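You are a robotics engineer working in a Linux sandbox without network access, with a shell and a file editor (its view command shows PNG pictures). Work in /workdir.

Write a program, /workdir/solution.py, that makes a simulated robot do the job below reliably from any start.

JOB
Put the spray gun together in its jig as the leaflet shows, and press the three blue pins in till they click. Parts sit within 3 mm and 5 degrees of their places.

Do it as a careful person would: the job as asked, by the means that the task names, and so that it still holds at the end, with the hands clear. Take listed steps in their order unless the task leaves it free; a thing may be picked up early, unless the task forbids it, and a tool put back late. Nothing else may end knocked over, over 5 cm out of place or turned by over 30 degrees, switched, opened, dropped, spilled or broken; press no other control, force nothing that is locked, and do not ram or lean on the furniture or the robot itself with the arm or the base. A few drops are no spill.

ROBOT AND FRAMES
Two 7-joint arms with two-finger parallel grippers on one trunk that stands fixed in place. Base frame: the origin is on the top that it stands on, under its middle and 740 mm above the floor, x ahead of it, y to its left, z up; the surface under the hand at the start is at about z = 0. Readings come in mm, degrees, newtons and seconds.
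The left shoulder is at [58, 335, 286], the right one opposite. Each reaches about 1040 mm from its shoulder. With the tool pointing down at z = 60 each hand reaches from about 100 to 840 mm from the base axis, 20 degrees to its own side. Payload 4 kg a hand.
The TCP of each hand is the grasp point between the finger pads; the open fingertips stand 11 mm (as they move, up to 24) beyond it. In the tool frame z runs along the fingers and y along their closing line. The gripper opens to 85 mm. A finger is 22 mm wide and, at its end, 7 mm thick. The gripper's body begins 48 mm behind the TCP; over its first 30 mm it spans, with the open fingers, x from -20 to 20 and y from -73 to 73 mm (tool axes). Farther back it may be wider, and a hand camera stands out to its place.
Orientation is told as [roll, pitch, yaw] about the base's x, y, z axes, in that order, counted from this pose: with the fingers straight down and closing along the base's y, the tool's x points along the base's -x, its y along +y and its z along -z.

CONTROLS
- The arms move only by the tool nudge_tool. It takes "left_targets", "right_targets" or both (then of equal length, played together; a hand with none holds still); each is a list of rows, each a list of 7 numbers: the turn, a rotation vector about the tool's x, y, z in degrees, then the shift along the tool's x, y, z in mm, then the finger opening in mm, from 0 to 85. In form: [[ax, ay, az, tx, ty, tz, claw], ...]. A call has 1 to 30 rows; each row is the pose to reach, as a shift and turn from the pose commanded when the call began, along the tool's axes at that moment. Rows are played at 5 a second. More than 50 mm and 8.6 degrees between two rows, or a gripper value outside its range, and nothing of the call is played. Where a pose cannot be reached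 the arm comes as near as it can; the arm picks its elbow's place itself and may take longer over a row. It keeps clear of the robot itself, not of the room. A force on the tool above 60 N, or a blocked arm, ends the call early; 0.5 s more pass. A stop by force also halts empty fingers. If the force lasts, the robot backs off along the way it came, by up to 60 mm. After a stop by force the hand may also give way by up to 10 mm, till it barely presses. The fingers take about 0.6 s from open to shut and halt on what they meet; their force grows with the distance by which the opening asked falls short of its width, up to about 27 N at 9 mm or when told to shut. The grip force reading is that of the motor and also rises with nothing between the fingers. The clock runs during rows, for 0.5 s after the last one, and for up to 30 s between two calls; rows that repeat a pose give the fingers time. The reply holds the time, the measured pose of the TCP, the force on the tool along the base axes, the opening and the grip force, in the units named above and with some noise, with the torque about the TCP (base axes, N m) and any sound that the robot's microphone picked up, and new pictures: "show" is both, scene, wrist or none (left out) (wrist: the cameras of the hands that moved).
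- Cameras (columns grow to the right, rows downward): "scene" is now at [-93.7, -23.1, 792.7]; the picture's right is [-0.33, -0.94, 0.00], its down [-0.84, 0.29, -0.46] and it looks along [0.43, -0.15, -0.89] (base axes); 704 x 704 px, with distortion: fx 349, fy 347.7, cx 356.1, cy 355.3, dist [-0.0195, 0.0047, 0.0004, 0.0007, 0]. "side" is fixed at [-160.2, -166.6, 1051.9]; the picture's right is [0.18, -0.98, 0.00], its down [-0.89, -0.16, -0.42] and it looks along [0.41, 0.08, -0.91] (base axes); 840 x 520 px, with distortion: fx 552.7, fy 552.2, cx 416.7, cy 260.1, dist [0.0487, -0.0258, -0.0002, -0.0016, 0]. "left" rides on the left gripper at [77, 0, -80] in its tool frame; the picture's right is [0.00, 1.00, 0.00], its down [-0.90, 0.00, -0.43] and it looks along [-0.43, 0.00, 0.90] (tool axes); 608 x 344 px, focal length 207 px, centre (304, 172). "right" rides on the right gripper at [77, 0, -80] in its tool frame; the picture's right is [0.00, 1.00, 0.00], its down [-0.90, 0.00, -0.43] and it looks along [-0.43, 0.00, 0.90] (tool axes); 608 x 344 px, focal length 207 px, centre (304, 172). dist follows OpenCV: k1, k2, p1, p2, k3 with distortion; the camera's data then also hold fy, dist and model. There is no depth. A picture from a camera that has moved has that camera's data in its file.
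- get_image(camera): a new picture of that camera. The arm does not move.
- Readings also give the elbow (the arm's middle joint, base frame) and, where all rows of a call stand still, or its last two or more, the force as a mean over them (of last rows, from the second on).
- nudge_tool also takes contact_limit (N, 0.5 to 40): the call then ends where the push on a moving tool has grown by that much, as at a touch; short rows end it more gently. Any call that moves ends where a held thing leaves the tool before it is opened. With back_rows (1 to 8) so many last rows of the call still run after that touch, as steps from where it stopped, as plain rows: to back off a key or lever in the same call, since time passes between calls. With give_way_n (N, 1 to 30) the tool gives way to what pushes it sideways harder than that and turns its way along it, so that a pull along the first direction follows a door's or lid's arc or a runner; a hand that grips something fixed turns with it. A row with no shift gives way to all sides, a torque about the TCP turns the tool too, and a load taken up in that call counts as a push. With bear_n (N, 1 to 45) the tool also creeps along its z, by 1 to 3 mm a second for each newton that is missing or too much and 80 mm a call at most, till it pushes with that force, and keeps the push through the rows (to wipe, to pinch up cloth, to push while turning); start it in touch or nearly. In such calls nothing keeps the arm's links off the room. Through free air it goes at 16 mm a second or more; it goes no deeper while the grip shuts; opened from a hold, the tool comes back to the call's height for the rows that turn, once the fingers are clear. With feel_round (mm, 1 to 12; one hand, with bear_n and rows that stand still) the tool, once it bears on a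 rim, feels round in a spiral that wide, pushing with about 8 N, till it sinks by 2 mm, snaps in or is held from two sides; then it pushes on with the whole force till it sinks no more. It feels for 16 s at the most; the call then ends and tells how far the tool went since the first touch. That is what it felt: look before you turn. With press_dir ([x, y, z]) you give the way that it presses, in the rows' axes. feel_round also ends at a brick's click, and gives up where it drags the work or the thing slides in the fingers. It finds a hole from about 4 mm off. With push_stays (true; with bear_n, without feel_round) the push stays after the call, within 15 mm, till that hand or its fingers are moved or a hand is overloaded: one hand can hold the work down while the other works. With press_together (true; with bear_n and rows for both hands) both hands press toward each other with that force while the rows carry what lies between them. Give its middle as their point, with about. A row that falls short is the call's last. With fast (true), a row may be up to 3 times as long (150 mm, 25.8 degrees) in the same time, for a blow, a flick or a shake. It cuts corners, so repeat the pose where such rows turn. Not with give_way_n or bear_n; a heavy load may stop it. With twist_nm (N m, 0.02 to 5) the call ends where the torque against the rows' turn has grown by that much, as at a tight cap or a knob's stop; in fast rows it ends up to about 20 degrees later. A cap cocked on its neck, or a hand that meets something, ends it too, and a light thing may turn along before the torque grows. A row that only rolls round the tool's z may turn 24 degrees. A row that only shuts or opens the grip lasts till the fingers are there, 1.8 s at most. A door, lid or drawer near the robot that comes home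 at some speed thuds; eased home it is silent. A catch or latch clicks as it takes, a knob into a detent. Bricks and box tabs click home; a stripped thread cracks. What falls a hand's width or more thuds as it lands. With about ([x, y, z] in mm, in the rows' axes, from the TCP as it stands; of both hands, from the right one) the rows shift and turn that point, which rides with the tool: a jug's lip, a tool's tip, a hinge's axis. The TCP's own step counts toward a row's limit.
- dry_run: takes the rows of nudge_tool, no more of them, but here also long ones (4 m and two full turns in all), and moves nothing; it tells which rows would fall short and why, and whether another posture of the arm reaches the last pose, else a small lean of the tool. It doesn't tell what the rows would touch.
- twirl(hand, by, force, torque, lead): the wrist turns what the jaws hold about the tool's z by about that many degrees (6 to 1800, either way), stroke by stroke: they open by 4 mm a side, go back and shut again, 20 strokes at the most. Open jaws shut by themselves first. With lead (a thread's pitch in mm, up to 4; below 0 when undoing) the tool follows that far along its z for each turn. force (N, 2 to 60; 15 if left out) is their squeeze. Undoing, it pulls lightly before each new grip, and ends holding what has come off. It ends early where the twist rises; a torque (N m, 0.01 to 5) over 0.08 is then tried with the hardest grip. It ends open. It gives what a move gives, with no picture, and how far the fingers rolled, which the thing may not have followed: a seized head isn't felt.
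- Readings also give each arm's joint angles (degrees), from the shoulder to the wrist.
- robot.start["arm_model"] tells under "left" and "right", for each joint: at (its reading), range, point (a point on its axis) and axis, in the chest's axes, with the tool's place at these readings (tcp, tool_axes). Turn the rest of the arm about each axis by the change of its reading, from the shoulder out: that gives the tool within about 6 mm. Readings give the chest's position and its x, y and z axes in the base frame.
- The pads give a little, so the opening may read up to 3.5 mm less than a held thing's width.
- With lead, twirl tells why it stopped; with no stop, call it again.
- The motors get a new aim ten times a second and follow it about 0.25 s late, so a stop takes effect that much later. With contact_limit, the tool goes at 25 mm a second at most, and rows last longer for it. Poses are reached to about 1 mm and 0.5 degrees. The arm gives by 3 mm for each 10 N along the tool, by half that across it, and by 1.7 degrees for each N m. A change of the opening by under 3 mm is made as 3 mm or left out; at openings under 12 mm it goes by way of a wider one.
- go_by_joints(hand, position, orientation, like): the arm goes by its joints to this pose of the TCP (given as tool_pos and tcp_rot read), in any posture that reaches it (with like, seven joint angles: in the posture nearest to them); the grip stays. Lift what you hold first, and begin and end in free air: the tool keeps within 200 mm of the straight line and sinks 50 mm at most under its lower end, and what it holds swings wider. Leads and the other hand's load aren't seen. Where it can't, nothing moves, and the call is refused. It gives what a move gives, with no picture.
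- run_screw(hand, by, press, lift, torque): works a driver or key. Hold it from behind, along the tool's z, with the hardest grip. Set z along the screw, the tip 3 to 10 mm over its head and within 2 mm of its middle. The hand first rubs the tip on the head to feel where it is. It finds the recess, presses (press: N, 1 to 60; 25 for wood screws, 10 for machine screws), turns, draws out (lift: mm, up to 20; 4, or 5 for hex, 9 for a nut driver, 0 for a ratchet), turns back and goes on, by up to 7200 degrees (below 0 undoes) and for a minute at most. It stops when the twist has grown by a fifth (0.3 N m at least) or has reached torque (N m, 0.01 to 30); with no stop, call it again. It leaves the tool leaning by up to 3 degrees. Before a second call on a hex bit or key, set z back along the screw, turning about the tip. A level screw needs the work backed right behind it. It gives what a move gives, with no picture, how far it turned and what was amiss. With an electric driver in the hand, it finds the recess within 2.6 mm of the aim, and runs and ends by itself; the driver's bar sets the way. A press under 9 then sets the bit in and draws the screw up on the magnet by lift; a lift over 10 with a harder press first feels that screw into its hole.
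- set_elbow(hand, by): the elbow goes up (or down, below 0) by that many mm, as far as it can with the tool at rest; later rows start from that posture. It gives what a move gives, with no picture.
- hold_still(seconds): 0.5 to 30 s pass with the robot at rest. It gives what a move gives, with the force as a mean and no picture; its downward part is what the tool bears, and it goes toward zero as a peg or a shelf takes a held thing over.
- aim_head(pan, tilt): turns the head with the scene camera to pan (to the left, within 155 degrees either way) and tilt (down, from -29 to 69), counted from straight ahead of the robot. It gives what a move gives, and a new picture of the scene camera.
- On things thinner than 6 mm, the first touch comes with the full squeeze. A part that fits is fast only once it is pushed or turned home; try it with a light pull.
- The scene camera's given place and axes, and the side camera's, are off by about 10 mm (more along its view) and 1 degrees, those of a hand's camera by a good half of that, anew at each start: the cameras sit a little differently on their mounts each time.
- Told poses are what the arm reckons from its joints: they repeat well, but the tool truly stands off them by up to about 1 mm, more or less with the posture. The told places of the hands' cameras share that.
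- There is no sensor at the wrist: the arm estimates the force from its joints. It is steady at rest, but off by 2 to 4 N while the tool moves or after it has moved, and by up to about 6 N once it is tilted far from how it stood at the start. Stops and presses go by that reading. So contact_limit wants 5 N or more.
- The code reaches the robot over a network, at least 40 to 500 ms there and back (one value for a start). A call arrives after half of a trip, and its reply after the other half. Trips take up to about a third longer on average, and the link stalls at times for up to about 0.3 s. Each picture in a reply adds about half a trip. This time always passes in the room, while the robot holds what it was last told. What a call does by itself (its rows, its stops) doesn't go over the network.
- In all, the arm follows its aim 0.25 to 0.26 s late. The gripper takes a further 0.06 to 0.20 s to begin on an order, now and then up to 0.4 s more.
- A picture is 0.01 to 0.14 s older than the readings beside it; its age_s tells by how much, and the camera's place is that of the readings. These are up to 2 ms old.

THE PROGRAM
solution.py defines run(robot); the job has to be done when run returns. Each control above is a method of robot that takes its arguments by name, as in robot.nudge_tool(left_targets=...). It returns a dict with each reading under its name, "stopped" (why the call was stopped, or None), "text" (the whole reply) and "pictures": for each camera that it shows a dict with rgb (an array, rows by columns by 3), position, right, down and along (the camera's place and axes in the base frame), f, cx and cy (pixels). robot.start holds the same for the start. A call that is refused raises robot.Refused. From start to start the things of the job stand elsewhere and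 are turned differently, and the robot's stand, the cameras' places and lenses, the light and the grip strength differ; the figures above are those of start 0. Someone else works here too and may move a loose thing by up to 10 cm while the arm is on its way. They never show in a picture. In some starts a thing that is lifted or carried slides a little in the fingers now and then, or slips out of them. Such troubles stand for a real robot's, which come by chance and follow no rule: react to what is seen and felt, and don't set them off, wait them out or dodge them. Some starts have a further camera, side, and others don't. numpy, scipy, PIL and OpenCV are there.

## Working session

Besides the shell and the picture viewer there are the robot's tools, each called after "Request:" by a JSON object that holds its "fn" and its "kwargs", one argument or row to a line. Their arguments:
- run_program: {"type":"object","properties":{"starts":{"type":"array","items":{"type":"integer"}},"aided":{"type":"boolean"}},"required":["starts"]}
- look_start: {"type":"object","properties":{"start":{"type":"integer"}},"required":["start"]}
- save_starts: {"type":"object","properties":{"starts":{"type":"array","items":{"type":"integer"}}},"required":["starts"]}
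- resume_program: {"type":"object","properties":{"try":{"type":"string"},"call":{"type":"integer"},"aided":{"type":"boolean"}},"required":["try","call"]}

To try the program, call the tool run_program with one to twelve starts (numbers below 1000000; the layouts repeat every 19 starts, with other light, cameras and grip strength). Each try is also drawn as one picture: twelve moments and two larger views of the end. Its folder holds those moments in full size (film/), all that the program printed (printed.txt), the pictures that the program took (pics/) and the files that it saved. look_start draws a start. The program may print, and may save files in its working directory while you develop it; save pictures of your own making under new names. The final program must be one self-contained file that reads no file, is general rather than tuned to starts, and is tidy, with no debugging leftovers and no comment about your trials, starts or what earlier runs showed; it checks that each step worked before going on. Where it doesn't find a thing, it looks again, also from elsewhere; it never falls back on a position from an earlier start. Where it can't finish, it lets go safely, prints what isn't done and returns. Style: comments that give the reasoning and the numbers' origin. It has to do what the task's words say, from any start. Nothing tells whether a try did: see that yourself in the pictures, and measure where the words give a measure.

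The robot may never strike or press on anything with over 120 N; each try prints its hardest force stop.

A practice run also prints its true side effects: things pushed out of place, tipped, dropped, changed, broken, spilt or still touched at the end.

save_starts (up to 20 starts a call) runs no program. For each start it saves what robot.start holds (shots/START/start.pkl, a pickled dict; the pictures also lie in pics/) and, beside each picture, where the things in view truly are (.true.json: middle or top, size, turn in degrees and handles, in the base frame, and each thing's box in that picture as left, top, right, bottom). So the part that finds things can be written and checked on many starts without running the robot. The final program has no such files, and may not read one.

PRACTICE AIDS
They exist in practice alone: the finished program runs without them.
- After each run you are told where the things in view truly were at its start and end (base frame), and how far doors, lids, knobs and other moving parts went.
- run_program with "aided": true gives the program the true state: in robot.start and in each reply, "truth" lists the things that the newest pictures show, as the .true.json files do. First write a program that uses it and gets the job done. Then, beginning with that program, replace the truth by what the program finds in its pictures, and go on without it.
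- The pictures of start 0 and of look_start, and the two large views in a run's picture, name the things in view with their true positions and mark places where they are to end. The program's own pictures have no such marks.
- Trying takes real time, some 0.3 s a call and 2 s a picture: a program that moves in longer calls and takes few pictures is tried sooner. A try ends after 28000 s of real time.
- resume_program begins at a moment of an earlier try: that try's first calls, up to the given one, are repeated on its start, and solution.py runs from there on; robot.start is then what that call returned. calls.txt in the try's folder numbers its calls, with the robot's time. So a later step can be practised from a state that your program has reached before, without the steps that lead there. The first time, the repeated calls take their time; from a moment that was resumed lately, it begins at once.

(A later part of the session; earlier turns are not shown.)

```bash
cd /workdir && L=runs/011_start4/log.txt; sed -n 1,45p $L | cut -c1-170; echo ...; awk '/#7[0-9] /{f=1} /===== pin 1/{f=0} f' $L | cut -c1-170 | head -110
```

```text
===== safety catch at call 0
    fit v2 SHELL [ 5.8 -6.6  1.2] 0.72/136
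  #3 9s l go (172.6,640.7,339.9|-20,0,-0) q[7,17,98,99,-17,83,-66]  
  #4 11s r go (378.1,-142.2,155.1|0,-0,25) q[12,36,-17,93,-1,74,153]  
    fit v5 SHELL [ 6.7 -5.9  2.8] 0.91/327
  #6 27s r go (423.7,-79.9,95.1|120,0,25) q[42,40,-12,100,37,58,-137]  
  #8 32s r go (423.8,-165.9,89.2|189,-0,25) q[-7,37,-53,136,99,40,-118]  
  #9 38s r go (423.6,-229.2,85.0|240,-0,25) q[-45,45,-63,132,69,20,-9]  
  #11 45s r go (379.9,-184.4,94.9|-60,0,25) q[-34,48,-59,116,23,43,85]  
    fit v5 SHELL+PLATE [ 7.5 -0.2  1.2 -0.4 -0.1  0.  -6.9  2.2  0.1 -0.1 -0.3 -0.1] 0.91/328 0.97/224 0.87/408 0.89/311 0.74/413 0.88/322 0.92/419 0.97/321
    options (148.6,220.6,0.0|[ 0.   0.  73.5]) 120 rD0:3.7 rF3:16.4 rF5:16.8 rF7:19.0
  #13 55s r go (174.9,150.5,75.7|-60,-0,25) q[42,41,-32,112,1,17,55]  
  #14 56s r go (151.9,187.5,73.0|-60,-0,25) q[48,43,-30,107,3,18,48]  
    fit v15 CATCH [-0.3 -0.4  0.  -0.  -0.  -0.7] 0.97/63
    options (134.4,223.0,0.0|[-0.  -0.  75.8]) 0 rD0:11.8 rF5:16.8 rF7:19.1 rF11:19.3
   TRAVEL FAILED 15 (114.0,224.5,79.4|176,0,0) the arm finds no free way
Setback: the arm finds no free way.
===== safety catch at call 15
    options (134.4,223.0,0.0|[-0.  -0.  75.8]) 120 rD0:15.8 rF5:16.8 rF7:19.1 rF11:19.3
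  #16 59s r go (138.6,189.6,73.3|-60,-0,25) q[50,42,-30,108,3,17,47]  
    fit v17 CATCH [-0.7 -0.1  0.   0.   0.   0.1] 0.98/61
    options (134.7,223.0,0.0|[ 0.   0.  76.6]) 0 rD0:16.2 rF5:16.8 rF7:19.1 rF11:19.3
   TRAVEL FAILED 17 (114.2,224.3,79.5|177,-0,-0) the arm finds no free way
Setback: the arm finds no free way.
===== safety catch at call 17
    options (134.7,223.0,0.0|[ 0.   0.  76.6]) 120 rF5:16.8 rF7:19.1 rF11:19.3 rD0:20.2
  #18 62s r go (138.9,189.5,73.3|-60,-0,25) q[50,42,-30,108,3,17,47]  
    fit v19 CATCH [-0.5 -0.2  0.   0.   0.  -0.1] 0.98/61
    options (134.9,223.0,0.0|[ 0.   0.  76.4]) 0 rF5:16.8 rF7:19.1 rF11:19.3 rD0:19.6
  #20 68s r go (135.1,199.8,74.7|265,-0,14) q[80,38,-1,102,-1,27,4]  
  #21 72s r go (124.5,223.6,75.0|176,-0,-15) q[82,49,12,79,-28,59,-62]  
    fit v22 CATCH [-0.8  0.1 -0.   0.  -0.  -0.5] 0.94/67
  #23 77s r nu (118.9,224.4,30.9|176,0,-15) gap 18.6 F[1, -2, -1]  
  #24 78s r nu (118.9,224.3,31.0|176,0,-15) gap 8.7 F[1, -2, -1]  
  #25 81s r nu (119.0,223.9,78.7|176,0,-15) gap 8.7 F[2, -1, -2] off[ 0.5 -0.2 -1. ]  
      TRUTH safety catch [122, 219, 58, 75, 0]
  #26 83s r go (179.3,65.0,78.9|160,0,-15) q[72,34,15,111,-34,44,-53] off[ 1.   0.3 -0.9]  
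      TRUTH safety catch [181, 59, 58, 60, 0]
  #27 87s r nu (179.2,65.5,31.5|160,0,-15) gap 8.7 F[0, 0, -1] off[ 1.  -0.3 -0.3]  
      TRUTH safety catch [181, 60, 10, 60, 0]
  #28 88s r nu (179.2,65.5,31.6|160,-0,-15) gap 14.8 F[0, 0, -1] off[ 1.  -0.2 -0.2]  
  #29 91s r nu (183.6,63.8,75.5|160,0,-15) gap 85.1 F[2, 0, -1]  
    fit v30 CATCH [-0.4 -0.1 -0.1  0.  -0.   0.3] 0.97/67
    options (193.4,60.2,-0.1|[ 0.  -0.  60.3]) 0 rD1:1.7 lD2:7.2 lD0:7.5 rD0:9.7
  #31 96s r go (167.2,69.9,80.9|160,-0,10) q[94,34,17,110,0,39,-100]  
...
  #70 204s r go (350.8,109.3,155.7|150,-0,25) q[80,40,15,83,17,62,-106]  
    fit v71 BRASS [-1.3 -2.3 -0.  -0.  -0.   0.1] 0.86/77
    fit v71 BRASS [-1.3 -2.4 -0.2 -0.2 -0.1  0.1] 0.87/75
    options (460.4,34.8,9.5|[  0.   -0.  -89.9]) 0 rD0:0.7 lD0:6.6 rF1:14.6 rF6:14.6
  #72 208s r go (415.9,29.6,75.3|190,0,-0) q[28,45,-28,91,26,50,-56]  
    fit v73 BRASS [-0.2 -0.2  0.3  0.  -0.   0.1] 0.91/129
    fit v73 BRASS [-0.3 -0.3  0.3  0.3 -0.1  0. ] 0.92/127
  #74 213s r nu (415.3,29.3,31.2|190,0,-0) gap 20.5 F[2, 0, 1]  
  #75 214s r nu (415.5,29.5,30.6|190,0,-0) gap 11.8 F[2, 0, 0]  
  #76 217s r nu (415.6,29.3,78.4|190,0,-0) gap 11.8 F[3, 0, -5] off[ 0.2 -0.2 -0.7]  
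      TRUTH gun valve [377, 95, 58, -90, 0]
  #77 219s r go (387.1,-192.7,78.3|189,0,0) q[8,29,-19,121,18,32,-31] off[ 0.   0.2 -0.5]  
      TRUTH gun valve [349, -127, 58, -91, 0]
    fit v78 BRASS [ 1.1  0.  -0.3 -0.3  2.4  0.2] 0.99/76
    fit v78 PLATE+SHELL [ 0.2 -0.1  0.  -0.4  0.2 -1.1 -0.2  0.3] 1.00/289 0.82/314
  #79 223s r nu (386.7,-192.8,41.8|190,-0,-2) gap 11.8 F[3, -1, 1] off[-0.8  0.1 -1. ]  
      TRUTH gun valve [348, -127, 22, -90, 1]
  #80 225s r nu (386.5,-193.0,43.4|190,-0,-2) gap 17.5 F[2, -1, 4] off[-0.5 -1.   0.7]  
  #81 228s r nu (387.1,-192.2,85.6|190,-0,-2) gap 85.1 F[2, -1, 0]  
    fit v82 PLATE+SHELL [ 0.2  0.1 -0.  -0.4 -0.4 -0.9  0.3  0.7] 1.00/297 0.63/354
    fit v82 BRASS [-0.6 -0.1  2.6  0.3  1.5 -0.4] 0.89/131
    sits valve False
Setback: the valve doesn't seem to sit right.
===== valve at call 82
  #83 234s r go (319.6,-109.1,165.4|150,-0,25) q[101,21,50,125,14,39,-94]  
    fit v84 PLATE+SHELL [-0.1 -0.1  0.  -0.1 -0.4 -0.6  0.2 -0. ] 1.00/242 0.91/252
    fit v84 BRASS [-0.6 -0.2  1.3 -0.5  0.6 -0.3] 0.82/72
    sits valve True
===== cover at call 84
  #85 236s r go (335.5,-131.5,151.9|150,-0,25) q[96,22,50,128,14,34,-91]  
    fit v86 PLATE+SHELL [ 0.1  0.2  0.  -0.2 -0.5 -0.7  0.2  0.2] 1.00/249 0.93/275
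    fit v86 CATCH [-0.6 -0.4  0.  -0.   0.  -0.1] 0.82/44
    sits safety catch True
    fit v86 PLATE+SHELL [ 0.1  0.2  0.  -0.2 -0.5 -0.7  0.2  0.2] 1.00/249 0.93/272
    fit v86 TRIGGER [-0.2  0.7 -0.   0.  -0.  -0.6] 0.96/127
    sits trigger True
    fit v86 PLATE+SHELL [ 0.1  0.2  0.  -0.2 -0.5 -0.7  0.2  0.2] 1.00/249 0.93/272
    blob v86 (420.7,-128.0,19.8|[ -0.   -0.  -91.7]) moved [ 1.  -0.3] 0.59 coiled 0.85
    sits spring True
    fit v86 PLATE+SHELL [ 0.1  0.2  0.  -0.2 -0.5 -0.7  0.2  0.2] 1.00/249 0.93/272
    fit v86 BRASS [-1.1  0.9  0.1 -2.3 -1.8 -0.9] 0.90/58
    sits valve False
  #87 238s r go (319.5,-109.3,166.1|150,-0,25) q[101,21,50,125,14,39,-94]  
    fit v88 PLATE+SHELL [-0.1 -0.   0.   0.  -0.4 -0.7  0.2  0. ] 1.00/240 0.92/250
    fit v88 BRASS [-0.7 -0.2  1.5 -0.6  0.5 -0.3] 0.86/73
    sits valve True
    options (295.7,-455.6,0.0|[  0.    0.  172.5]) 120 rF18:16.4 rF20:17.1 rF14:17.9 rF22:19.3
  #89 246s r go (311.9,-425.5,146.1|60,0,25) q[40,24,48,127,7,47,-118]  
    fit v90 COVER+LABEL [-2.9  1.2  0.1  0.   0.  -3.3] 0.93/334 1.00/62
    fit v90 COVER+LABEL [-2.8  1.1  0.1  0.2  0.2 -3.3] 0.92/336 1.00/62
    options (296.0,-458.9,0.1|[  0.   -0.  172.2]) 0 rD2:4.7 rF13:16.3 rF18:16.3 rF20:17.1
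  #91 253s r go (242.3,-467.1,70.1|94,-0,-12) q[-64,26,-21,136,2,28,-44]  
    fit v92 COVER+LABEL [-0.2 -0.1 -0.1 -0.1 -0.   0.3] 0.86/462 1.00/147
    fit v92 COVER+LABEL [-0.2 -0.1 -0.2 -0.2 -0.1  0.2] 0.86/462 1.00/148
  #93 258s r nu (241.8,-464.1,25.3|94,-0,-12) gap 56.2 F[3, -1, -2]  
  #94 259s r nu (241.9,-464.2,25.3|94,-0,-12) gap 44.5 F[1, -2, -1]  
  #95 262s r nu (242.1,-463.8,73.9|94,-0,-12) gap 0.0 F[2, -1, 0] stopped in row 8 (right hand): the held thing left the tool; the commanded pose is now the 
      TRUTH gun cover [292, -456, 7, 174, 0]
Setback: the cover slipped out of the fingers.
  #96 263s r nu (242.0,-463.7,73.9|94,-0,-12) gap 6.1 F[2, 0, 0]  
  #97 266s r nu (242.1,-467.9,118.8|94,-0,-12) gap 85.1 F[3, 0, -2]  
===== cover at call 97
  #98 272s r go (347.4,-119.1,152.0|120,-0,25) q[40,28,-22,112,36,62,-143]  
    fit v99 PLATE+SHELL [-0.  -0.2  0.  -0.1 -0.5 -0.8  0.2  0.3] 1.00/243 0.96/267
    fit v99 CATCH [-0.4 -0.4  0.   0.  -0.   0.1] 0.85/47
    sits safety catch True
    fit v99 PLATE+SHELL [-0.  -0.2  0.  -0.1 -0.5 -0.8  0.2  0.3] 1.00/243 0.96/268
    fit v99 TRIGGER [-0.   0.7 -0.   0.   0.  -0.5] 0.95/125
    sits trigger True
    fit v99 PLATE+SHELL [-0.  -0.2  0.  -0.1 -0.5 -0.8  0.2  0.3] 1.00/243 0.96/268
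    blob v99 (420.1,-127.2,19.9|[ -0.   -0.  -95.6]) moved [0.9 0.4] 0.65 coiled 0.77
    sits spring True
    fit v99 PLATE+SHELL [-0.  -0.2  0.  -0.1 -0.5 -0.8  0.2  0.3] 1.00/243 0.96/268
    fit v99 BRASS [-1.6 -0.2  1.  -1.1 -1.2 -0.1] 0.96/57
    sits valve False
  #100 274s r go (331.1,-96.4,166.3|120,-0,25) q[44,27,-21,109,33,65,-143]  
    fit v101 PLATE+SHELL [ 0.3 -0.3  0.  -0.3 -0.5 -0.7  0.1  0.2] 1.00/241 0.98/242
    fit v101 BRASS [-0.5 -0.3  1.4 -0.7  0.6 -0.4] 0.83/70
    sits valve True
    options (293.7,-458.1,0.0|[0. 0. 0.]) 120 rD0:0.8 rD1:4.6 rD2:8.3 rF3:14.7
  #102 278s r go (311.6,-429.1,145.8|60,0,25) q[-16,21,-22,125,34,56,-151]  
    fit v103 COVER+LABEL [-2.2 -2.8 -0.1  0.   0.  -1.8] 0.92/331 1.00/62
    fit v103 COVER+LABEL [-2.2 -2.9 -0.2  0.2  0.1 -1.8] 0.92/331 1.00/62
    options (293.2,-456.7,-0.1|[  0.   -0.  173.7]) 0 rD2:8.8 rF13:16.4 rF18:16.4 rF20:17.1
  #104 284s r go (239.7,-466.3,69.8|95,0,-12) q[-85,35,-51,136,33,34,-77]  
    fit v105 COVER+LABEL [-0.  -0.3  0.  -0.1 -0.   0.2] 0.81/464 1.00/148
    fit v105 COVER+LABEL [ 0.  -0.3 -0.1 -0.2 -0.1  0.1] 0.81/463 1.00/148
  #106 289s r nu (239.7,-463.0,25.5|96,0,-12) gap 55.9 F[2, -2, 0]  
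  #107 291s r nu (239.6,-463.1,25.6|96,0,-12) gap 44.5 F[3, -1, 2]  
  #108 293s r nu (239.2,-462.9,74.0|96,0,-12) gap 44.5 F[2, -1, -2] off[-0.3 -0.3  0.3]  
      TRUTH gun cover [292, -456, 55, 174, 0]
  #109 297s r go (357.2,-238.2,73.7|178,-0,-12) q[-10,36,-34,118,21,44,-38] off[-0.3 -0.1  2.3]  
      TRUTH gun cover [357, -185, 53, -104, 4]
  #110 298s r go (376.4,-200.4,73.2|192,0,-12) q[-2,38,-33,112,23,49,-32] off[0.  0.1 1.4]  
      TRUTH gun cover [364, -149, 53, -90, 3]
    fit v111 COVER+LABEL [-0.7  0.1  2.7  0.8 -4.   0.3] 0.74/418 0.79/214
    fit v111 PLATE+SHELL [ 0.1  0.4  0.1 -0.3  0.1 -2.5  0.2  0.1] 1.00/136 0.89/150
  #112 302s r nu (375.3,-200.1,48.2|192,0,-8) gap 44.5 F[3, -2, 1] off[ 0.7 -0.5 -0.9]  
      TRUTH gun valve [348, -127, 20, -90, 0]
      TRUTH gun cover [364, -148, 28, -90, 1]
  #113 303s r nu (375.0,-200.1,47.8|192,1,-8) gap 51.3 F[1, -1, 0] off[ 0.1 -0.9 -0.7]  
  #114 306s r nu (377.0,-199.9,92.9|192,1,-8) gap 85.1 F[1, -2, -2]  
    fit v115 PLATE+SHELL [ 0.5  0.4  0.1 -0.2 -1.1  0.1  0.   0.7] 1.00/253 0.30/117
    fit v115 COVER+LABEL [-1.8 -0.4  0.1  0.3 -0.1  0.4] 0.64/465 1.00/139
    sits cover True
```

Request:
{"fn": "run_program", "kwargs": {
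  "starts": [6,7,8,9,10,11,12,13,14,15,16,17],
  "aided": true
}}

```text
start 6: the program ran to its end; ended at 673 s after 253 calls; force stops 0; side effects: none; picture: runs/012_start6/film.png
truly, at the start (base frame, mm): safety catch middle [218.0, 24.0, 10.0], turned 117.0 degrees; trigger middle [355.0, 134.0, 10.0], turned -91.0 degrees; gun valve middle [400.0, 165.0, 10.0], turned -89.0 degrees; gun cover middle [307.0, -383.0, 7.0], turned 136.0 degrees; trigger spring middle [329.0, 222.0, 25.0], turned -90.0 degrees; push pin middle [177.0, 294.0, 6.0], turned 2.0 degrees; push pin middle [493.0, 3.0, 6.0], turned -97.0 degrees; push pin middle [145.0, 79.0, 6.0], turned -104.0 degrees; pump manifold middle [440.0, 430.0, 28.0], turned -90.0 degrees; leaflet middle [621.0, -91.0, 133.0], turned -92.0 degrees; plunger seal middle [340.0, 377.0, 5.0], turned -90.0 degrees; parts block middle [307.0, 222.0, 11.0], turned -90.0 degrees; gun shell middle [364.0, -99.0, 20.0], turned -90.0 degrees; plunger seal middle [340.0, 441.0, 5.0], turned -90.0 degrees; brass ring middle [270.0, 377.0, 5.0], turned -90.0 degrees; brass ring middle [270.0, 441.0, 5.0], turned -90.0 degrees
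truly, at the end (base frame, mm): safety catch middle [298.0, -127.0, 19.0], turned -91.0 degrees; trigger middle [355.0, -99.0, 20.0], turned -91.0 degrees; gun valve middle [350.0, -78.0, 20.0], turned -90.0 degrees; gun cover middle [365.0, -99.0, 27.0], turned -90.0 degrees; trigger spring middle [420.0, -79.0, 20.0], turned -90.0 degrees; push pin middle [298.0, -178.0, 25.0], turned 119.0 degrees; push pin middle [423.0, -26.0, 26.0], turned 75.0 degrees; push pin middle [428.0, -162.0, 26.0], turned 83.0 degrees; brass ring middle [270.0, 505.0, 5.0], turned -90.0 degrees; plunger seal middle [340.0, 505.0, 5.0], turned -90.0 degrees; brass ring middle [270.0, 441.0, 5.0], turned -90.0 degrees; plunger seal middle [340.0, 441.0, 5.0], turned -90.0 degrees; brass ring middle [270.0, 377.0, 5.0], turned -90.0 degrees; ceramic plunger middle [340.0, 893.0, 20.0], turned -90.0 degrees
#65 Setback: the valve doesn't seem to sit right. | #197 Setback: the pin 3 doesn't seem to sit right. | #240 The spray gun is put together. [672s]

start 7: the program ran to its end; ended at 573 s after 176 calls; force stops 0; side effects: none; picture: runs/012_start7/film.png
truly, at the start (base frame, mm): safety catch middle [209.0, 172.0, 10.0], turned 1.0 degrees; trigger middle [235.0, -25.0, 10.0], turned -89.0 degrees; gun valve middle [377.0, 45.0, 10.0], turned -90.0 degrees; gun cover middle [352.0, -504.0, 7.0], turned -30.0 degrees; trigger spring middle [387.0, 125.0, 25.0], turned -90.0 degrees; push pin middle [512.0, 209.0, 6.0], turned 88.0 degrees; push pin middle [232.0, 23.0, 6.0], turned 155.0 degrees; push pin middle [530.0, 57.0, 6.0], turned -89.0 degrees; pump manifold middle [440.0, 330.0, 28.0], turned -90.0 degrees; leaflet middle [596.0, -184.0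, 133.0], turned -89.0 degrees; parts block middle [365.0, 125.0, 11.0], turned -90.0 degrees; plunger seal middle [340.0, 277.0, 5.0], turned -90.0 degrees; plunger seal middle [340.0, 341.0, 5.0], turned -90.0 degrees; gun shell middle [364.0, -199.0, 20.0], turned -90.0 degrees; brass ring middle [270.0, 277.0, 5.0], turned -90.0 degrees; plunger seal middle [340.0, 405.0, 5.0], turned -90.0 degrees
truly, at the end (base frame, mm): safety catch middle [297.0, -225.0, 19.0], turned -89.0 degrees; trigger middle [354.0, -198.0, 20.0], turned -90.0 degrees; gun valve middle [349.0, -177.0, 20.0], turned -90.0 degrees; gun cover middle [364.0, -198.0, 27.0], turned -90.0 degrees; trigger spring middle [419.0, -178.0, 20.0], turned -90.0 degrees; push pin middle [298.0, -277.0, 25.0], turned 127.0 degrees; push pin middle [423.0, -125.0, 26.0], turned 149.0 degrees; push pin middle [428.0, -261.0, 25.0], turned 111.0 degrees; brass ring middle [270.0, 405.0, 5.0], turned -90.0 degrees; plunger seal middle [340.0, 405.0, 5.0], turned -90.0 degrees
#68 Setback: the valve doesn't seem to sit right. | #175 The spray gun is put together. [572s]

start 8: the program ran to its end; ended at 666 s after 218 calls; force stops 0; side effects: none; picture: runs/012_start8/film.png
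truly, at the start (base frame, mm): safety catch middle [105.0, -1.0, 10.0], turned -144.0 degrees; trigger middle [263.0, 24.0, 10.0], turned 89.0 degrees; gun valve middle [392.0, 163.0, 10.0], turned -98.0 degrees; gun cover middle [320.0, -436.0, 7.0], turned 40.0 degrees; trigger spring middle [402.0, 184.0, 25.0], turned -65.0 degrees; push pin middle [252.0, 330.0, 6.0], turned -66.0 degrees; push pin middle [156.0, -71.0, 6.0], turned -34.0 degrees; push pin middle [191.0, 86.0, 6.0], turned -107.0 degrees; gun shell middle [364.0, -99.0, 20.0], turned -90.0 degrees; leaflet middle [629.0, -100.0, 133.0], turned -90.0 degrees; pump manifold middle [440.0, 430.0, 28.0], turned -90.0 degrees; parts block middle [382.0, 174.0, 11.0], turned -65.0 degrees; plunger seal middle [340.0, 377.0, 5.0], turned -90.0 degrees; plunger seal middle [340.0, 441.0, 5.0], turned -90.0 degrees; brass ring middle [270.0, 377.0, 5.0], turned -90.0 degrees; brass ring middle [270.0, 441.0, 5.0], turned -90.0 degrees
truly, at the end (base frame, mm): safety catch middle [298.0, -127.0, 19.0], turned -90.0 degrees; trigger middle [353.0, -98.0, 20.0], turned -90.0 degrees; gun valve middle [349.0, -78.0, 20.0], turned -90.0 degrees; gun cover middle [364.0, -99.0, 27.0], turned -89.0 degrees; trigger spring middle [420.0, -78.0, 20.0], turned -89.0 degrees; push pin middle [428.0, -161.0, 25.0], turned 113.0 degrees; push pin middle [298.0, -178.0, 26.0], turned 98.0 degrees; push pin middle [422.0, -25.0, 26.0], turned -137.0 degrees; brass ring middle [270.0, 505.0, 5.0], turned -90.0 degrees; plunger seal middle [340.0, 505.0, 5.0], turned -90.0 degrees; brass ring middle [270.0, 441.0, 5.0], turned -90.0 degrees; ceramic plunger middle [340.0, 835.0, 20.0], turned -90.0 degrees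; plunger seal middle [340.0, 441.0, 5.0], turned -90.0 degrees; brass ring middle [270.0, 377.0, 5.0], turned -90.0 degrees
#21 Setback: a move ended early: stopped (right hand): the held thing left the tool; the commanded pose is now the measured one. | #84 Setback: the cover isn't where it was. | #218 The spray gun is put together. [666s]

start 9: the program ran to its end; ended at 663 s after 198 calls; force stops 0; side effects: none; picture: runs/012_start9/film.png
truly, at the start (base frame, mm): safety catch middle [146.0, -152.0, 10.0], turned 37.0 degrees; trigger middle [296.0, -15.0, 10.0], turned -97.0 degrees; gun valve middle [377.0, -5.0, 10.0], turned -90.0 degrees; gun cover middle [228.0, -461.0, 7.0], turned 86.0 degrees; trigger spring middle [370.0, 94.0, 25.0], turned -81.0 degrees; push pin middle [173.0, -51.0, 6.0], turned 41.0 degrees; push pin middle [140.0, 121.0, 6.0], turned 151.0 degrees; push pin middle [211.0, -177.0, 6.0], turned 175.0 degrees; leaflet middle [605.0, -296.0, 133.0], turned -87.0 degrees; gun shell middle [364.0, -249.0, 20.0], turned -90.0 degrees; parts block middle [348.0, 90.0, 11.0], turned -81.0 degrees; pump manifold middle [440.0, 280.0, 28.0], turned -90.0 degrees; plunger seal middle [340.0, 227.0, 5.0], turned -90.0 degrees; plunger seal middle [340.0, 291.0, 5.0], turned -90.0 degrees; brass ring middle [270.0, 227.0, 5.0], turned -90.0 degrees; brass ring middle [270.0, 291.0, 5.0], turned -90.0 degrees
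truly, at the end (base frame, mm): safety catch middle [298.0, -276.0, 19.0], turned -90.0 degrees; trigger middle [354.0, -248.0, 20.0], turned -90.0 degrees; gun valve middle [349.0, -227.0, 20.0], turned -90.0 degrees; gun cover middle [364.0, -249.0, 27.0], turned -90.0 degrees; trigger spring middle [420.0, -227.0, 20.0], turned -90.0 degrees; push pin middle [428.0, -311.0, 25.0], turned -78.0 degrees; push pin middle [298.0, -327.0, 25.0], turned 72.0 degrees; push pin middle [422.0, -175.0, 26.0], turned -87.0 degrees; ceramic plunger middle [340.0, 685.0, 20.0], turned -90.0 degrees; ceramic plunger middle [340.0, 743.0, 20.0], turned -90.0 degrees; ceramic plunger middle [340.0, 801.0, 20.0], turned -90.0 degrees
#44 Setback: the trigger isn't where it was. | #64 Setback: the spring isn't where it was. | #196 The spray gun is put together. [663s]

start 10: the program ran to its end; ended at 540 s after 205 calls; force stops 0; side effects: none; picture: runs/012_start10/film.png
truly, at the start (base frame, mm): safety catch middle [392.0, 200.0, 10.0], turned -9.0 degrees; trigger middle [159.0, -68.0, 10.0], turned -46.0 degrees; gun valve middle [373.0, 37.0, 10.0], turned -92.0 degrees; gun cover middle [326.0, -462.0, 7.0], turned -158.0 degrees; trigger spring middle [410.0, 73.0, 25.0], turned -109.0 degrees; push pin middle [93.0, 57.0, 6.0], turned 153.0 degrees; push pin middle [214.0, 219.0, 6.0], turned 30.0 degrees; push pin middle [499.0, -112.0, 6.0], turned -65.0 degrees; pump manifold middle [440.0, 330.0, 28.0], turned -90.0 degrees; leaflet middle [629.0, 570.0, 133.0], turned -90.0 degrees; plunger seal middle [340.0, 341.0, 5.0], turned -90.0 degrees; plunger seal middle [340.0, 405.0, 5.0], turned -90.0 degrees; plunger seal middle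 [340.0, 277.0, 5.0], turned -90.0 degrees; gun shell middle [364.0, -199.0, 20.0], turned -90.0 degrees; brass ring middle [270.0, 341.0, 5.0], turned -90.0 degrees; brass ring middle [270.0, 405.0, 5.0], turned -90.0 degrees
truly, at the end (base frame, mm): safety catch middle [298.0, -226.0, 19.0], turned -89.0 degrees; trigger middle [354.0, -198.0, 20.0], turned -90.0 degrees; gun valve middle [349.0, -177.0, 20.0], turned -90.0 degrees; gun cover middle [365.0, -199.0, 27.0], turned -90.0 degrees; trigger spring middle [420.0, -178.0, 20.0], turned -90.0 degrees; push pin middle [428.0, -261.0, 26.0], turned -144.0 degrees; push pin middle [298.0, -277.0, 25.0], turned -84.0 degrees; push pin middle [423.0, -125.0, 25.0], turned 153.0 degrees; ceramic plunger middle [340.0, 735.0, 20.0], turned -90.0 degrees; brass ring middle [270.0, 405.0, 5.0], turned -90.0 degrees; plunger seal middle [340.0, 405.0, 5.0], turned -90.0 degrees
#77 Setback: the cover isn't where it was. | #99 Setback: the fingers met something on their way to the pin 1. | #130 Setback: a move ended early: stopped (right hand): the held thing left the tool; the commanded pose is now the measured one. | #144 Setback: a move ended early: out of reach. | #196 The spray gun is put together. [540s]

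start 11: the program ran to its end; ended at 692 s after 247 calls; force stops 0; side effects: none; picture: runs/012_start11/film.png
truly, at the start (base frame, mm): safety catch middle [169.0, 239.0, 10.0], turned 97.0 degrees; trigger middle [369.0, 120.0, 10.0], turned -109.0 degrees; gun valve middle [382.0, 137.0, 10.0], turned -88.0 degrees; gun cover middle [362.0, -406.0, 7.0], turned 16.0 degrees; trigger spring middle [422.0, 232.0, 25.0], turned -90.0 degrees; push pin middle [103.0, -11.0, 6.0], turned 32.0 degrees; push pin middle [238.0, 254.0, 6.0], turned 95.0 degrees; push pin middle [211.0, 81.0, 6.0], turned -19.0 degrees; leaflet middle [629.0, 670.0, 133.0], turned -90.0 degrees; pump manifold middle [440.0, 430.0, 28.0], turned -90.0 degrees; plunger seal middle [340.0, 505.0, 5.0], turned -90.0 degrees; plunger seal middle [340.0, 441.0, 5.0], turned -90.0 degrees; brass ring middle [270.0, 505.0, 5.0], turned -90.0 degrees; plunger seal middle [340.0, 377.0, 5.0], turned -90.0 degrees; brass ring middle [270.0, 441.0, 5.0], turned -90.0 degrees; gun shell middle [364.0, -99.0, 20.0], turned -90.0 degrees
truly, at the end (base frame, mm): safety catch middle [298.0, -126.0, 19.0], turned -90.0 degrees; trigger middle [353.0, -98.0, 20.0], turned -91.0 degrees; gun valve middle [349.0, -77.0, 20.0], turned -90.0 degrees; gun cover middle [364.0, -99.0, 27.0], turned -90.0 degrees; trigger spring middle [419.0, -78.0, 20.0], turned -90.0 degrees; push pin middle [422.0, -25.0, 26.0], turned -143.0 degrees; push pin middle [428.0, -161.0, 25.0], turned 148.0 degrees; push pin middle [298.0, -177.0, 25.0], turned -152.0 degrees; brass ring middle [270.0, 505.0, 5.0], turned -90.0 degrees; plunger seal middle [340.0, 505.0, 5.0], turned -90.0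 degrees; brass ring middle [270.0, 441.0, 5.0], turned -90.0 degrees; ceramic plunger middle [340.0, 835.0, 20.0], turned -90.0 degrees; plunger seal middle [340.0, 441.0, 5.0], turned -90.0 degrees; brass ring middle [270.0, 377.0, 5.0], turned -90.0 degrees; ceramic plunger middle [340.0, 893.0, 20.0], turned -90.0 degrees
#176 Setback: pin 3 doesn't click in. | #211 Setback: the pin 3 doesn't go down to its place. | #245 The spray gun is put together. [692s]

start 12: the program ran to its end; ended at 745 s after 237 calls; force stops 0; side effects: none; picture: runs/012_start12/film.png
truly, at the start (base frame, mm): safety catch middle [622.0, 123.0, 10.0], turned -6.0 degrees; trigger middle [791.0, 228.0, 10.0], turned 121.0 degrees; gun valve middle [745.0, -77.0, 10.0], turned 180.0 degrees; gun cover middle [209.0, 59.0, 7.0], turned -157.0 degrees; trigger spring middle [796.0, -57.0, 25.0], turned 167.0 degrees; push pin middle [712.0, 146.0, 6.0], turned 131.0 degrees; push pin middle [617.0, -83.0, 7.0], turned -30.0 degrees; push pin middle [715.0, -264.0, 6.0], turned -115.0 degrees; leaflet middle [464.0, -318.0, 133.0], turned -177.0 degrees; gun shell middle [501.0, -64.0, 20.0], turned -180.0 degrees; parts block middle [801.0, -36.0, 11.0], turned 167.0 degrees
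truly, at the end (base frame, mm): safety catch middle [474.0, 2.0, 19.0], turned -180.0 degrees; trigger middle [500.0, -54.0, 20.0], turned -178.0 degrees; gun valve middle [523.0, -50.0, 20.0], turned -180.0 degrees; gun cover middle [502.0, -65.0, 27.0], turned -180.0 degrees; trigger spring middle [522.0, -120.0, 20.0], turned -180.0 degrees; push pin middle [576.0, -123.0, 25.0], turned 84.0 degrees; push pin middle [440.0, -129.0, 25.0], turned 156.0 degrees; push pin middle [423.0, 1.0, 25.0], turned -94.0 degrees; leaflet middle [464.0, -318.0, 133.0], turned -177.0 degrees; gun shell middle [502.0, -65.0, 20.0], turned -180.0 degrees
#201 Setback: no hand can take the pin 3 as it lies. | #216 Setback: the arm finds no free way. | #237 The spray gun is put together. [745s]

start 13: the program ran to its end; ended at 483 s after 136 calls; force stops 0; side effects: none; picture: runs/012_start13/film.png
truly, at the start (base frame, mm): safety catch middle [44.0, -84.0, 10.0], turned -141.0 degrees; trigger middle [196.0, 31.0, 10.0], turned -88.0 degrees; gun valve middle [278.0, 64.0, 10.0], turned -90.0 degrees; gun cover middle [244.0, -521.0, 7.0], turned 177.0 degrees; trigger spring middle [328.0, 126.0, 25.0], turned -85.0 degrees; push pin middle [146.0, 92.0, 6.0], turned -65.0 degrees; push pin middle [147.0, 202.0, 6.0], turned 81.0 degrees; push pin middle [75.0, 75.0, 6.0], turned -35.0 degrees; leaflet middle [503.0, -209.0, 133.0], turned -91.0 degrees; pump manifold middle [340.0, 330.0, 28.0], turned -90.0 degrees; gun shell middle [264.0, -199.0, 20.0], turned -90.0 degrees; parts block middle [306.0, 124.0, 11.0], turned -85.0 degrees; leaflet middle [529.0, 570.0, 133.0], turned -90.0 degrees; plunger seal middle [240.0, 277.0,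 5.0], turned -90.0 degrees; plunger seal middle [240.0, 341.0, 5.0], turned -90.0 degrees; plunger seal middle [240.0, 405.0, 5.0], turned -90.0 degrees
truly, at the end (base frame, mm): safety catch middle [197.0, -226.0, 19.0], turned -90.0 degrees; trigger middle [232.0, -78.0, 9.0], turned -179.0 degrees; gun valve middle [278.0, 64.0, 10.0], turned -90.0 degrees; gun cover middle [244.0, -521.0, 7.0], turned 177.0 degrees; trigger spring middle [328.0, 126.0, 25.0], turned -85.0 degrees; push pin middle [146.0, 92.0, 6.0], turned -65.0 degrees; push pin middle [147.0, 202.0, 6.0], turned 81.0 degrees; push pin middle [75.0, 75.0, 6.0], turned -35.0 degrees; ceramic plunger middle [240.0, 735.0, 20.0], turned -90.0 degrees; ceramic plunger middle [240.0, 793.0, 20.0], turned -90.0 degrees; ceramic plunger middle [240.0, 851.0, 20.0], turned -90.0 degrees; plunger seal middle [240.0, 405.0, 5.0], turned -90.0 degrees; leaflet middle [529.0, 570.0, 133.0], turned -90.0 degrees; brass ring middle [170.0, 341.0, 5.0], turned -90.0 degrees
eld thing left the tool; the commanded pose is now the measured one. | #66 Setback: the trigger isn't where it was. | #70 Setback: the trigger isn't where it was. | #74 Setback: the trigger isn't where it was. | #87 Setback: no hand can take the trigger as it lies. | #100 Setback: no hand can take the trigger as it lies. | #104 Setback: the trigger isn't where it was. | #108 Setback: the trigger isn't where it was. | #121 Setback: no hand can take the trigger as it lies. | #134 Setback: no hand can take the trigger as it lies. | #136 Not done: trigger, spring, valve, cover, pin 1, pin 2, pin 3 [483s]

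start 14: the program ran to its end; ended at 676 s after 261 calls; force stops 0; side effects: none; picture: runs/012_start14/film.png
truly, at the start (base frame, mm): safety catch middle [396.0, 206.0, 10.0], turned -64.0 degrees; trigger middle [166.0, -6.0, 10.0], turned -68.0 degrees; gun valve middle [327.0, 45.0, 10.0], turned -90.0 degrees; gun cover middle [275.0, -560.0, 7.0], turned 9.0 degrees; trigger spring middle [337.0, 131.0, 25.0], turned -91.0 degrees; push pin middle [72.0, 143.0, 6.0], turned -137.0 degrees; push pin middle [81.0, 93.0, 6.0], turned -180.0 degrees; push pin middle [561.0, 30.0, 6.0], turned -162.0 degrees; pump manifold middle [390.0, 330.0, 28.0], turned -90.0 degrees; leaflet middle [563.0, -228.0, 133.0], turned -86.0 degrees; plunger seal middle [290.0, 277.0, 5.0], turned -90.0 degrees; plunger seal middle [290.0, 341.0, 5.0], turned -90.0 degrees; gun shell middle [314.0, -199.0, 20.0], turned -90.0 degrees; plunger seal middle [290.0, 405.0, 5.0], turned -90.0 degrees; parts block middle [315.0, 131.0, 11.0], turned -91.0 degrees; leaflet middle [579.0, 570.0, 133.0], turned -90.0 degrees
truly, at the end (base frame, mm): safety catch middle [247.0, -226.0, 19.0], turned -91.0 degrees; trigger middle [304.0, -198.0, 20.0], turned -91.0 degrees; gun valve middle [299.0, -177.0, 20.0], turned -91.0 degrees; gun cover middle [314.0, -199.0, 27.0], turned -90.0 degrees; trigger spring middle [369.0, -179.0, 20.0], turned -90.0 degrees; push pin middle [377.0, -262.0, 25.0], turned 143.0 degrees; push pin middle [373.0, -126.0, 25.0], turned 151.0 degrees; push pin middle [561.0, 30.0, 6.0], turned -162.0 degrees; ceramic plunger middle [290.0, 735.0, 20.0], turned -90.0 degrees; ceramic plunger middle [290.0, 793.0, 20.0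], turned -90.0 degrees; ceramic plunger middle [290.0, 851.0, 20.0], turned -90.0 degrees; brass ring middle [220.0, 405.0, 5.0], turned -90.0 degrees; plunger seal middle [290.0, 405.0, 5.0], turned -90.0 degrees
e pin 2 isn't where it was. | #235 Setback: no hand can take the pin 3 as it lies. | #237 Setback: no hand can take the pin 3 as it lies. | #239 Setback: no hand can take the pin 3 as it lies. | #241 Setback: no hand can take the pin 3 as it lies. | #243 Setback: no hand can take the pin 3 as it lies. | #245 Setback: no hand can take the pin 3 as it lies. | #247 Setback: no hand can take the pin 3 as it lies. | #249 Setback: no hand can take the pin 3 as it lies. | #251 Setback: no hand can take the pin 3 as it lies. | #253 Setback: no hand can take the pin 3 as it lies. | #255 Not done: pin 3 [676s]

start 15: the program ran to its end; ended at 546 s after 186 calls; force stops 0; side effects: none; picture: runs/012_start15/film.png
truly, at the start (base frame, mm): safety catch middle [182.0, 148.0, 10.0], turned -64.0 degrees; trigger middle [262.0, -39.0, 10.0], turned -87.0 degrees; gun valve middle [328.0, 14.0, 10.0], turned -89.0 degrees; gun cover middle [166.0, -515.0, 7.0], turned -20.0 degrees; trigger spring middle [376.0, 70.0, 25.0], turned -86.0 degrees; push pin middle [167.0, 4.0, 6.0], turned 149.0 degrees; push pin middle [113.0, -105.0, 6.0], turned -86.0 degrees; push pin middle [473.0, 145.0, 6.0], turned 177.0 degrees; leaflet middle [569.0, -229.0, 133.0], turned -88.0 degrees; pump manifold middle [390.0, 280.0, 28.0], turned -90.0 degrees; parts block middle [354.0, 69.0, 11.0], turned -86.0 degrees; plunger seal middle [290.0, 227.0, 5.0], turned -90.0 degrees; gun shell middle [314.0, -249.0, 20.0], turned -90.0 degrees; plunger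 seal middle [290.0, 291.0, 5.0], turned -90.0 degrees; brass ring middle [220.0, 227.0, 5.0], turned -90.0 degrees; plunger seal middle [290.0, 355.0, 5.0], turned -90.0 degrees
truly, at the end (base frame, mm): safety catch middle [247.0, -276.0, 19.0], turned -90.0 degrees; trigger middle [303.0, -247.0, 20.0], turned -91.0 degrees; gun valve middle [299.0, -227.0, 20.0], turned -90.0 degrees; gun cover middle [314.0, -248.0, 27.0], turned -90.0 degrees; trigger spring middle [369.0, -228.0, 20.0], turned -90.0 degrees; push pin middle [378.0, -311.0, 25.0], turned -88.0 degrees; push pin middle [372.0, -175.0, 26.0], turned 162.0 degrees; push pin middle [248.0, -327.0, 37.0], turned 0.0 degrees; ceramic plunger middle [290.0, 685.0, 20.0], turned -90.0 degrees; ceramic plunger middle [290.0, 743.0, 20.0], turned -90.0 degrees; ceramic plunger middle [290.0, 801.0, 20.0], turned -90.0 degrees; brass ring middle [220.0, 355.0, 5.0], turned -90.0 degrees
#162 Setback: the arm finds no free way. | #164 Setback: the arm finds no free way. | #166 Setback: the arm finds no free way. | #168 Setback: the arm finds no free way. | #170 Setback: the arm finds no free way. | #172 Setback: the arm finds no free way. | #174 Setback: the arm finds no free way. | #176 Setback: the arm finds no free way. | #178 Setback: the arm finds no free way. | #180 Setback: the arm finds no free way. | #181 Not done: pin 3 [545s]

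start 16: the program ran to its end; ended at 699 s after 236 calls; force stops 0; side effects: none; picture: runs/012_start16/film.png
truly, at the start (base frame, mm): safety catch middle [198.0, -173.0, 10.0], turned -65.0 degrees; trigger middle [324.0, -59.0, 10.0], turned -85.0 degrees; gun valve middle [363.0, -5.0, 10.0], turned -86.0 degrees; gun cover middle [353.0, -492.0, 7.0], turned -92.0 degrees; trigger spring middle [352.0, 73.0, 25.0], turned -87.0 degrees; push pin middle [370.0, 183.0, 6.0], turned 35.0 degrees; push pin middle [494.0, -136.0, 6.0], turned -160.0 degrees; push pin middle [160.0, -90.0, 6.0], turned -17.0 degrees; parts block middle [330.0, 72.0, 11.0], turned -87.0 degrees; gun shell middle [364.0, -249.0, 20.0], turned -90.0 degrees; leaflet middle [626.0, -234.0, 133.0], turned -89.0 degrees; pump manifold middle [440.0, 280.0, 28.0], turned -90.0 degrees; plunger seal middle [340.0, 227.0, 5.0], turned -90.0 degrees; brass ring middle [270.0, 227.0, 5.0], turned -90.0 degrees; plunger seal middle [340.0, 291.0, 5.0], turned -90.0 degrees; brass ring middle [270.0, 291.0, 5.0], turned -90.0 degrees
truly, at the end (base frame, mm): safety catch middle [298.0, -277.0, 19.0], turned -90.0 degrees; trigger middle [354.0, -249.0, 20.0], turned -90.0 degrees; gun valve middle [349.0, -228.0, 20.0], turned -90.0 degrees; gun cover middle [364.0, -249.0, 27.0], turned -90.0 degrees; trigger spring middle [419.0, -229.0, 20.0], turned -90.0 degrees; push pin middle [370.0, 183.0, 6.0], turned 35.0 degrees; push pin middle [422.0, -175.0, 25.0], turned -103.0 degrees; push pin middle [428.0, -311.0, 38.0], turned 166.0 degrees; ceramic plunger middle [340.0, 685.0, 20.0], turned -90.0 degrees; ceramic plunger middle [340.0, 743.0,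 20.0], turned -90.0 degrees; ceramic plunger middle [340.0, 801.0, 20.0], turned -90.0 degrees
t right. | #150 Setback: a move ended early: stopped (right hand): the held thing left the tool; the commanded pose is now the measured one. | #212 Setback: the arm finds no free way. | #214 Setback: the arm finds no free way. | #216 Setback: the arm finds no free way. | #218 Setback: the arm finds no free way. | #220 Setback: the arm finds no free way. | #222 Setback: the arm finds no free way. | #224 Setback: the arm finds no free way. | #226 Setback: the arm finds no free way. | #228 Setback: the arm finds no free way. | #230 Setback: the arm finds no free way. | #232 Not done: pin 2, pin 3 [698s]

start 17: the program ran to its end; ended at 858 s after 276 calls; force stops 0; side effects: none; picture: runs/012_start17/film.png
truly, at the start (base frame, mm): safety catch middle [171.0, 49.0, 10.0], turned -69.0 degrees; trigger middle [203.0, -133.0, 10.0], turned -153.0 degrees; gun valve middle [377.0, 45.0, 10.0], turned -90.0 degrees; gun cover middle [279.0, -533.0, 7.0], turned 17.0 degrees; trigger spring middle [364.0, 51.0, 25.0], turned -87.0 degrees; push pin middle [538.0, 42.0, 6.0], turned 50.0 degrees; push pin middle [496.0, 229.0, 6.0], turned 101.0 degrees; push pin middle [444.0, 191.0, 6.0], turned -145.0 degrees; pump manifold middle [440.0, 330.0, 28.0], turned -90.0 degrees; plunger seal middle [340.0, 277.0, 5.0], turned -90.0 degrees; leaflet middle [600.0, -215.0, 133.0], turned -88.0 degrees; parts block middle [342.0, 50.0, 11.0], turned -87.0 degrees; plunger seal middle [340.0, 341.0, 5.0], turned -90.0 degrees; brass ring middle [270.0, 277.0, 5.0], turned -90.0 degrees; gun shell middle [364.0, -199.0, 20.0], turned -90.0 degrees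; brass ring middle [270.0, 341.0, 5.0], turned -90.0 degrees
truly, at the end (base frame, mm): safety catch middle [298.0, -226.0, 19.0], turned -91.0 degrees; trigger middle [355.0, -199.0, 20.0], turned -91.0 degrees; gun valve middle [350.0, -178.0, 20.0], turned -90.0 degrees; gun cover middle [365.0, -199.0, 27.0], turned -90.0 degrees; trigger spring middle [420.0, -180.0, 20.0], turned -90.0 degrees; push pin middle [423.0, -126.0, 25.0], turned 121.0 degrees; push pin middle [428.0, -262.0, 25.0], turned 163.0 degrees; push pin middle [298.0, -277.0, 25.0], turned -64.0 degrees; brass ring middle [270.0, 405.0, 5.0], turned -90.0 degrees; plunger seal middle [340.0, 405.0, 5.0], turned -90.0 degrees
ng on their way to the pin 3. | #186 Setback: the fingers met something on their way to the pin 3. | #198 Setback: a move ended early: out of reach. | #213 Setback: the fingers met something on their way to the pin 3. | #220 Setback: the fingers met something on their way to the pin 3. | #227 Setback: the fingers met something on their way to the pin 3. | #234 Setback: the fingers met something on their way to the pin 3. | #241 Setback: the fingers met something on their way to the pin 3. | #248 Setback: the fingers met something on their way to the pin 3. | #273 The spray gun is put together. [858s]
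```

```bash
cd /workdir; awk '/===== trigger/{f=1} /#75 /{f=0} f' runs/012_start13/log.txt | cut -c1-150 | grep -v "^    fit.*PLATE" | tail -48
```

```text
    fit v121 TRIGGER [-1.2  3.9 -0.7  6.5 -4.  -0.5] 0.34/90
    fit v121 TRIGGER [ 4.7  0.8 -0.   0.  -0.   2.3] 0.25/99
    fit v121 TRIGGER [ 2.1  4.1 -3.7 10.8 -3.3 -0. ] 0.39/96
    fit v121 TRIGGER [-3.8  2.2  0.  -0.  -0.  -0.8] 0.25/103
    fit v121 TRIGGER [-4.2  4.9 -2.4  7.7 -2.3 -0.4] 0.33/100
    fit v121 TRIGGER [-0.7  0.5  0.  -0.   0.  -0.5] 0.24/114
    fit v121 TRIGGER [-0.8  5.7 -4.5 15.4 -1.6 -1.5] 0.38/105
    fit v121 TRIGGER [-8.4  1.5 -0.   0.   0.  -0.2] 0.25/110
    fit v121 TRIGGER [-0.   5.  -2.1 11.5 -2.   0.5] 0.28/107
    options (180.0,-73.7,-5.4|[ 0.1 -7.7 89.5]) 0 rF6:inf rF7:inf rF8:inf rF9:inf
Setback: no hand can take the trigger as it lies.
===== trigger at call 121
    options (180.0,-73.7,-5.4|[ 0.1 -7.7 89.5]) 120 lD4:5.1 lD0:5.2 lD5:5.4 lD1:7.1
  #122 425s l go (202.2,-58.4,126.6|150,-0,25) q[67,25,-23,126,64,34,-112]  
    fit v123 TRIGGER [-1.4  1.2 -0.   0.   0.  -2. ] 0.36/133
    fit v123 TRIGGER [-2.4  0.5  3.5  7.6  1.8 -0.3] 0.30/135
    fit v123 TRIGGER [-2.1  1.  -0.   0.   0.   1.1] 0.26/144
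    fit v123 TRIGGER [-4.  -1.8  8.5 18.4  4.  -1.6] 0.42/142
    fit v123 TRIGGER [-1.6  0.2 -0.   0.   0.  -0.5] 0.30/147
    fit v123 TRIGGER [-5.  -1.7  7.6 15.4  1.2  1.4] 0.39/152
    fit v123 TRIGGER [-2.1  0.5 -0.   0.   0.   1.6] 0.26/155
    fit v123 TRIGGER [-0.6 -1.8  7.4 12.4  1.3 -0.7] 0.41/165
  #124 439s l go (402.3,439.0,259.4|156,-0,10) q[-81,16,-71,110,12,57,31]  
  #125 442s l go (172.6,640.3,340.2|160,-0,0) q[-136,21,-88,96,21,84,66]  
    options (265.1,-145.9,0.0|[0. 0. 0.]) 120 lD5:5.5 rD2:5.6 lD0:5.6 lD4:6.6
  #132 460s l go (202.1,250.9,239.2|155,-0,12) q[-76,37,-146,139,31,68,-60]  
  #133 467s l go (235.4,-181.0,127.2|150,0,25) q[61,38,-32,102,61,46,-100]  
    fit v134 TRIGGER [ 2.8  3.3  0.  -0.  -0.   2.8] 0.33/91
    fit v134 TRIGGER [ 0.3  5.3 -2.7  4.8 -4.3 -0.1] 0.44/89
    fit v134 TRIGGER [ 1.3  3.6  0.  -0.  -0.   2.8] 0.33/91
    fit v134 TRIGGER [-0.2  5.4 -2.1  5.7 -3.1  0.7] 0.46/87
    fit v134 TRIGGER [-2.4  0.7  0.  -0.   0.   1.6] 0.32/98
    fit v134 TRIGGER [-2.3  5.8 -8.2  5.2 -6.1 -2.6] 0.45/87
    fit v134 TRIGGER [ 0.2  0.1  0.  -0.   0.   3.1] 0.31/98
    fit v134 TRIGGER [-1.8  2.6 -3.2  6.  -3.4 -0.2] 0.34/92
    fit v134 TRIGGER [ 2.6  0.7 -0.   0.  -0.   2.1] 0.25/102
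    fit v134 TRIGGER [ 1.7  3.8 -3.1 10.7 -4.2 -0.6] 0.40/97
    fit v134 TRIGGER [-4.1 -0.4 -0.  -0.  -0.  -0.7] 0.25/102
    fit v134 TRIGGER [-3.4  3.3 -4.6  7.  -2.2  0. ] 0.32/99
    fit v134 TRIGGER [-2.5  0.6  0.  -0.   0.  -0.4] 0.23/111
    fit v134 TRIGGER [-2.2  5.6 -4.7 15.3 -4.  -3. ] 0.42/109
    fit v134 TRIGGER [-4.7  1.6  0.  -0.   0.   1.5] 0.22/114
    fit v134 TRIGGER [-0.3  5.3 -2.7 12.3 -3.   0.4] 0.30/108
    options (180.4,-73.2,-4.9|[ 2.1 -7.  90.6]) 0 rF6:inf rF7:inf rF8:inf rF9:inf
Setback: no hand can take the trigger as it lies.
  #135 478s l go (195.8,338.1,261.3|156,-0,9) q[-106,45,-149,135,26,78,-30]  
  #136 483s l go (172.7,640.5,340.1|160,0,0) q[-134,27,-95,96,27,87,58]  
Not done: trigger, spring, valve, cover, pin 1, pin 2, pin 3
```

```bash
cd /workdir && awk '/#15[6-9] /{f=1} /#165 /{f=0} f' runs/012_start15/log.txt | cut -c1-150 | head -22; echo; awk '/#20[7-9] /{f=1} /#214 /{f=0} f' runs/012_start16/log.txt | cut -c1-150 | head -16
```

```text
  #156 497s r go (289.9,-252.2,130.2|150,-0,-4) q[44,12,36,136,-16,39,-26] off[ 1.6 -0.4  0.5]  
      TRUTH push pin [287, -250, 101, 2, 26]
  #157 500s r go (261.4,-334.1,84.9|150,0,-30) q[0,33,19,125,-19,55,4] off[ 1.2 -0.   0.9]  
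      TRUTH push pin [247, -326, 60, -1, 0]
    fit v158 PIN [ 0.4  0.   0.2 -0.   0.1 -0. ] 0.32/28
    fit v158 PLATE+GUN [-1.1 -1.4 -0.7 -0.9 -0.8 -0.2  0.8  0.5] 0.93/226 0.64/232
  #159 504s r nu (262.3,-334.8,61.6|150,0,-30) gap 12.0 F[1, -3, 7] off[1.3 0.2 0.5]  
      TRUTH push pin [248, -327, 37, 0, 1]
  #160 506s r nu (262.2,-334.9,61.6|150,0,-30) gap 17.6 F[1, 0, 3] off[1.3 0.1 0.5]  
  #161 509s r nu (269.9,-339.0,102.3|150,0,-30) gap 85.2 F[1, 1, 0]  
    fit v162 PLATE+GUN [-2.3 -1.  -0.1 -0.6  0.1 -0.1  0.2  0.4] 0.93/206 0.85/229
    blob v162 (246.6,-326.2,50.2|[ 69.   69.4 -69. ]) moved [-0.9 -0.5] 0.92 
    sits pin 3 True
   TRAVEL FAILED 162 (247.5,-325.6,102.2|180,0,0) the arm finds no free way
Setback: the arm finds no free way.
===== pin 3 at call 162
  #163 518s r go (277.6,-308.5,95.1|30,0,25) q[52,37,53,126,-20,55,-134]  
    fit v164 PLATE+GUN [-1.2 -0.5 -0.1 -0.5 -0.6 -0.5  0.1  0.2] 0.99/140 0.94/217
    blob v164 (247.9,-325.9,50.3|[ 69.1  69.4 -69.1]) moved [ 0.4 -0.1] 0.83 
    sits pin 3 True
   TRAVEL FAILED 164 (247.4,-325.8,102.3|180,0,0) the arm finds no free way
Setback: the arm finds no free way.

  #207 651s l go (416.0,-297.2,85.4|-50,0,-30) q[64,51,1,78,16,22,153] off[ 1.1 -0.6  0.7]  
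      TRUTH push pin [426, -310, 60, 166, 2]
    fit v208 PIN [ 0.6 -0.   0.3  0.   0.8 -0. ] 0.50/28
    fit v208 PLATE+GUN [-0.1  0.8  0.1 -0.6 -0.   0.1  0.  -0.3] 0.00/0 0.90/385
  #209 654s l nu (418.3,-297.9,62.4|-50,-0,-31) gap 12.1 F[-3, 0, 3] off[ 0.3 -0.9 -0.4]  
      TRUTH push pin [428, -311, 38, 166, 2]
  #210 656s l nu (418.0,-297.8,61.3|-50,-0,-31) gap 17.7 F[-2, -1, 0] off[-0.5 -0.7 -1.2]  
  #211 658s l nu (411.8,-290.9,103.2|-50,0,-31) gap 85.2 F[-1, 0, 1]  
    fit v212 PLATE+GUN [-0.2  0.4 -0.2 -0.2 -0.   0.  -0.  -0.1] 1.00/1 0.98/349
    blob v212 (427.6,-309.1,50.6|[ 69.6  69.1 -69.6]) moved [-0.2  1.8] 0.84 
    sits pin 2 True
   TRAVEL FAILED 212 (427.8,-310.9,102.6|180,0,0) the arm finds no free way
Setback: the arm finds no free way.
===== pin 2 at call 212
  #213 666s l go (428.5,-276.7,95.1|90,-0,25) q[51,53,-2,69,-22,40,53]  
    fit v214 PLATE+GUN [ 0.1  0.1 -0.1  0.2  0.4 -0.5  0.1  0.2] 0.99/174 0.94/293
```

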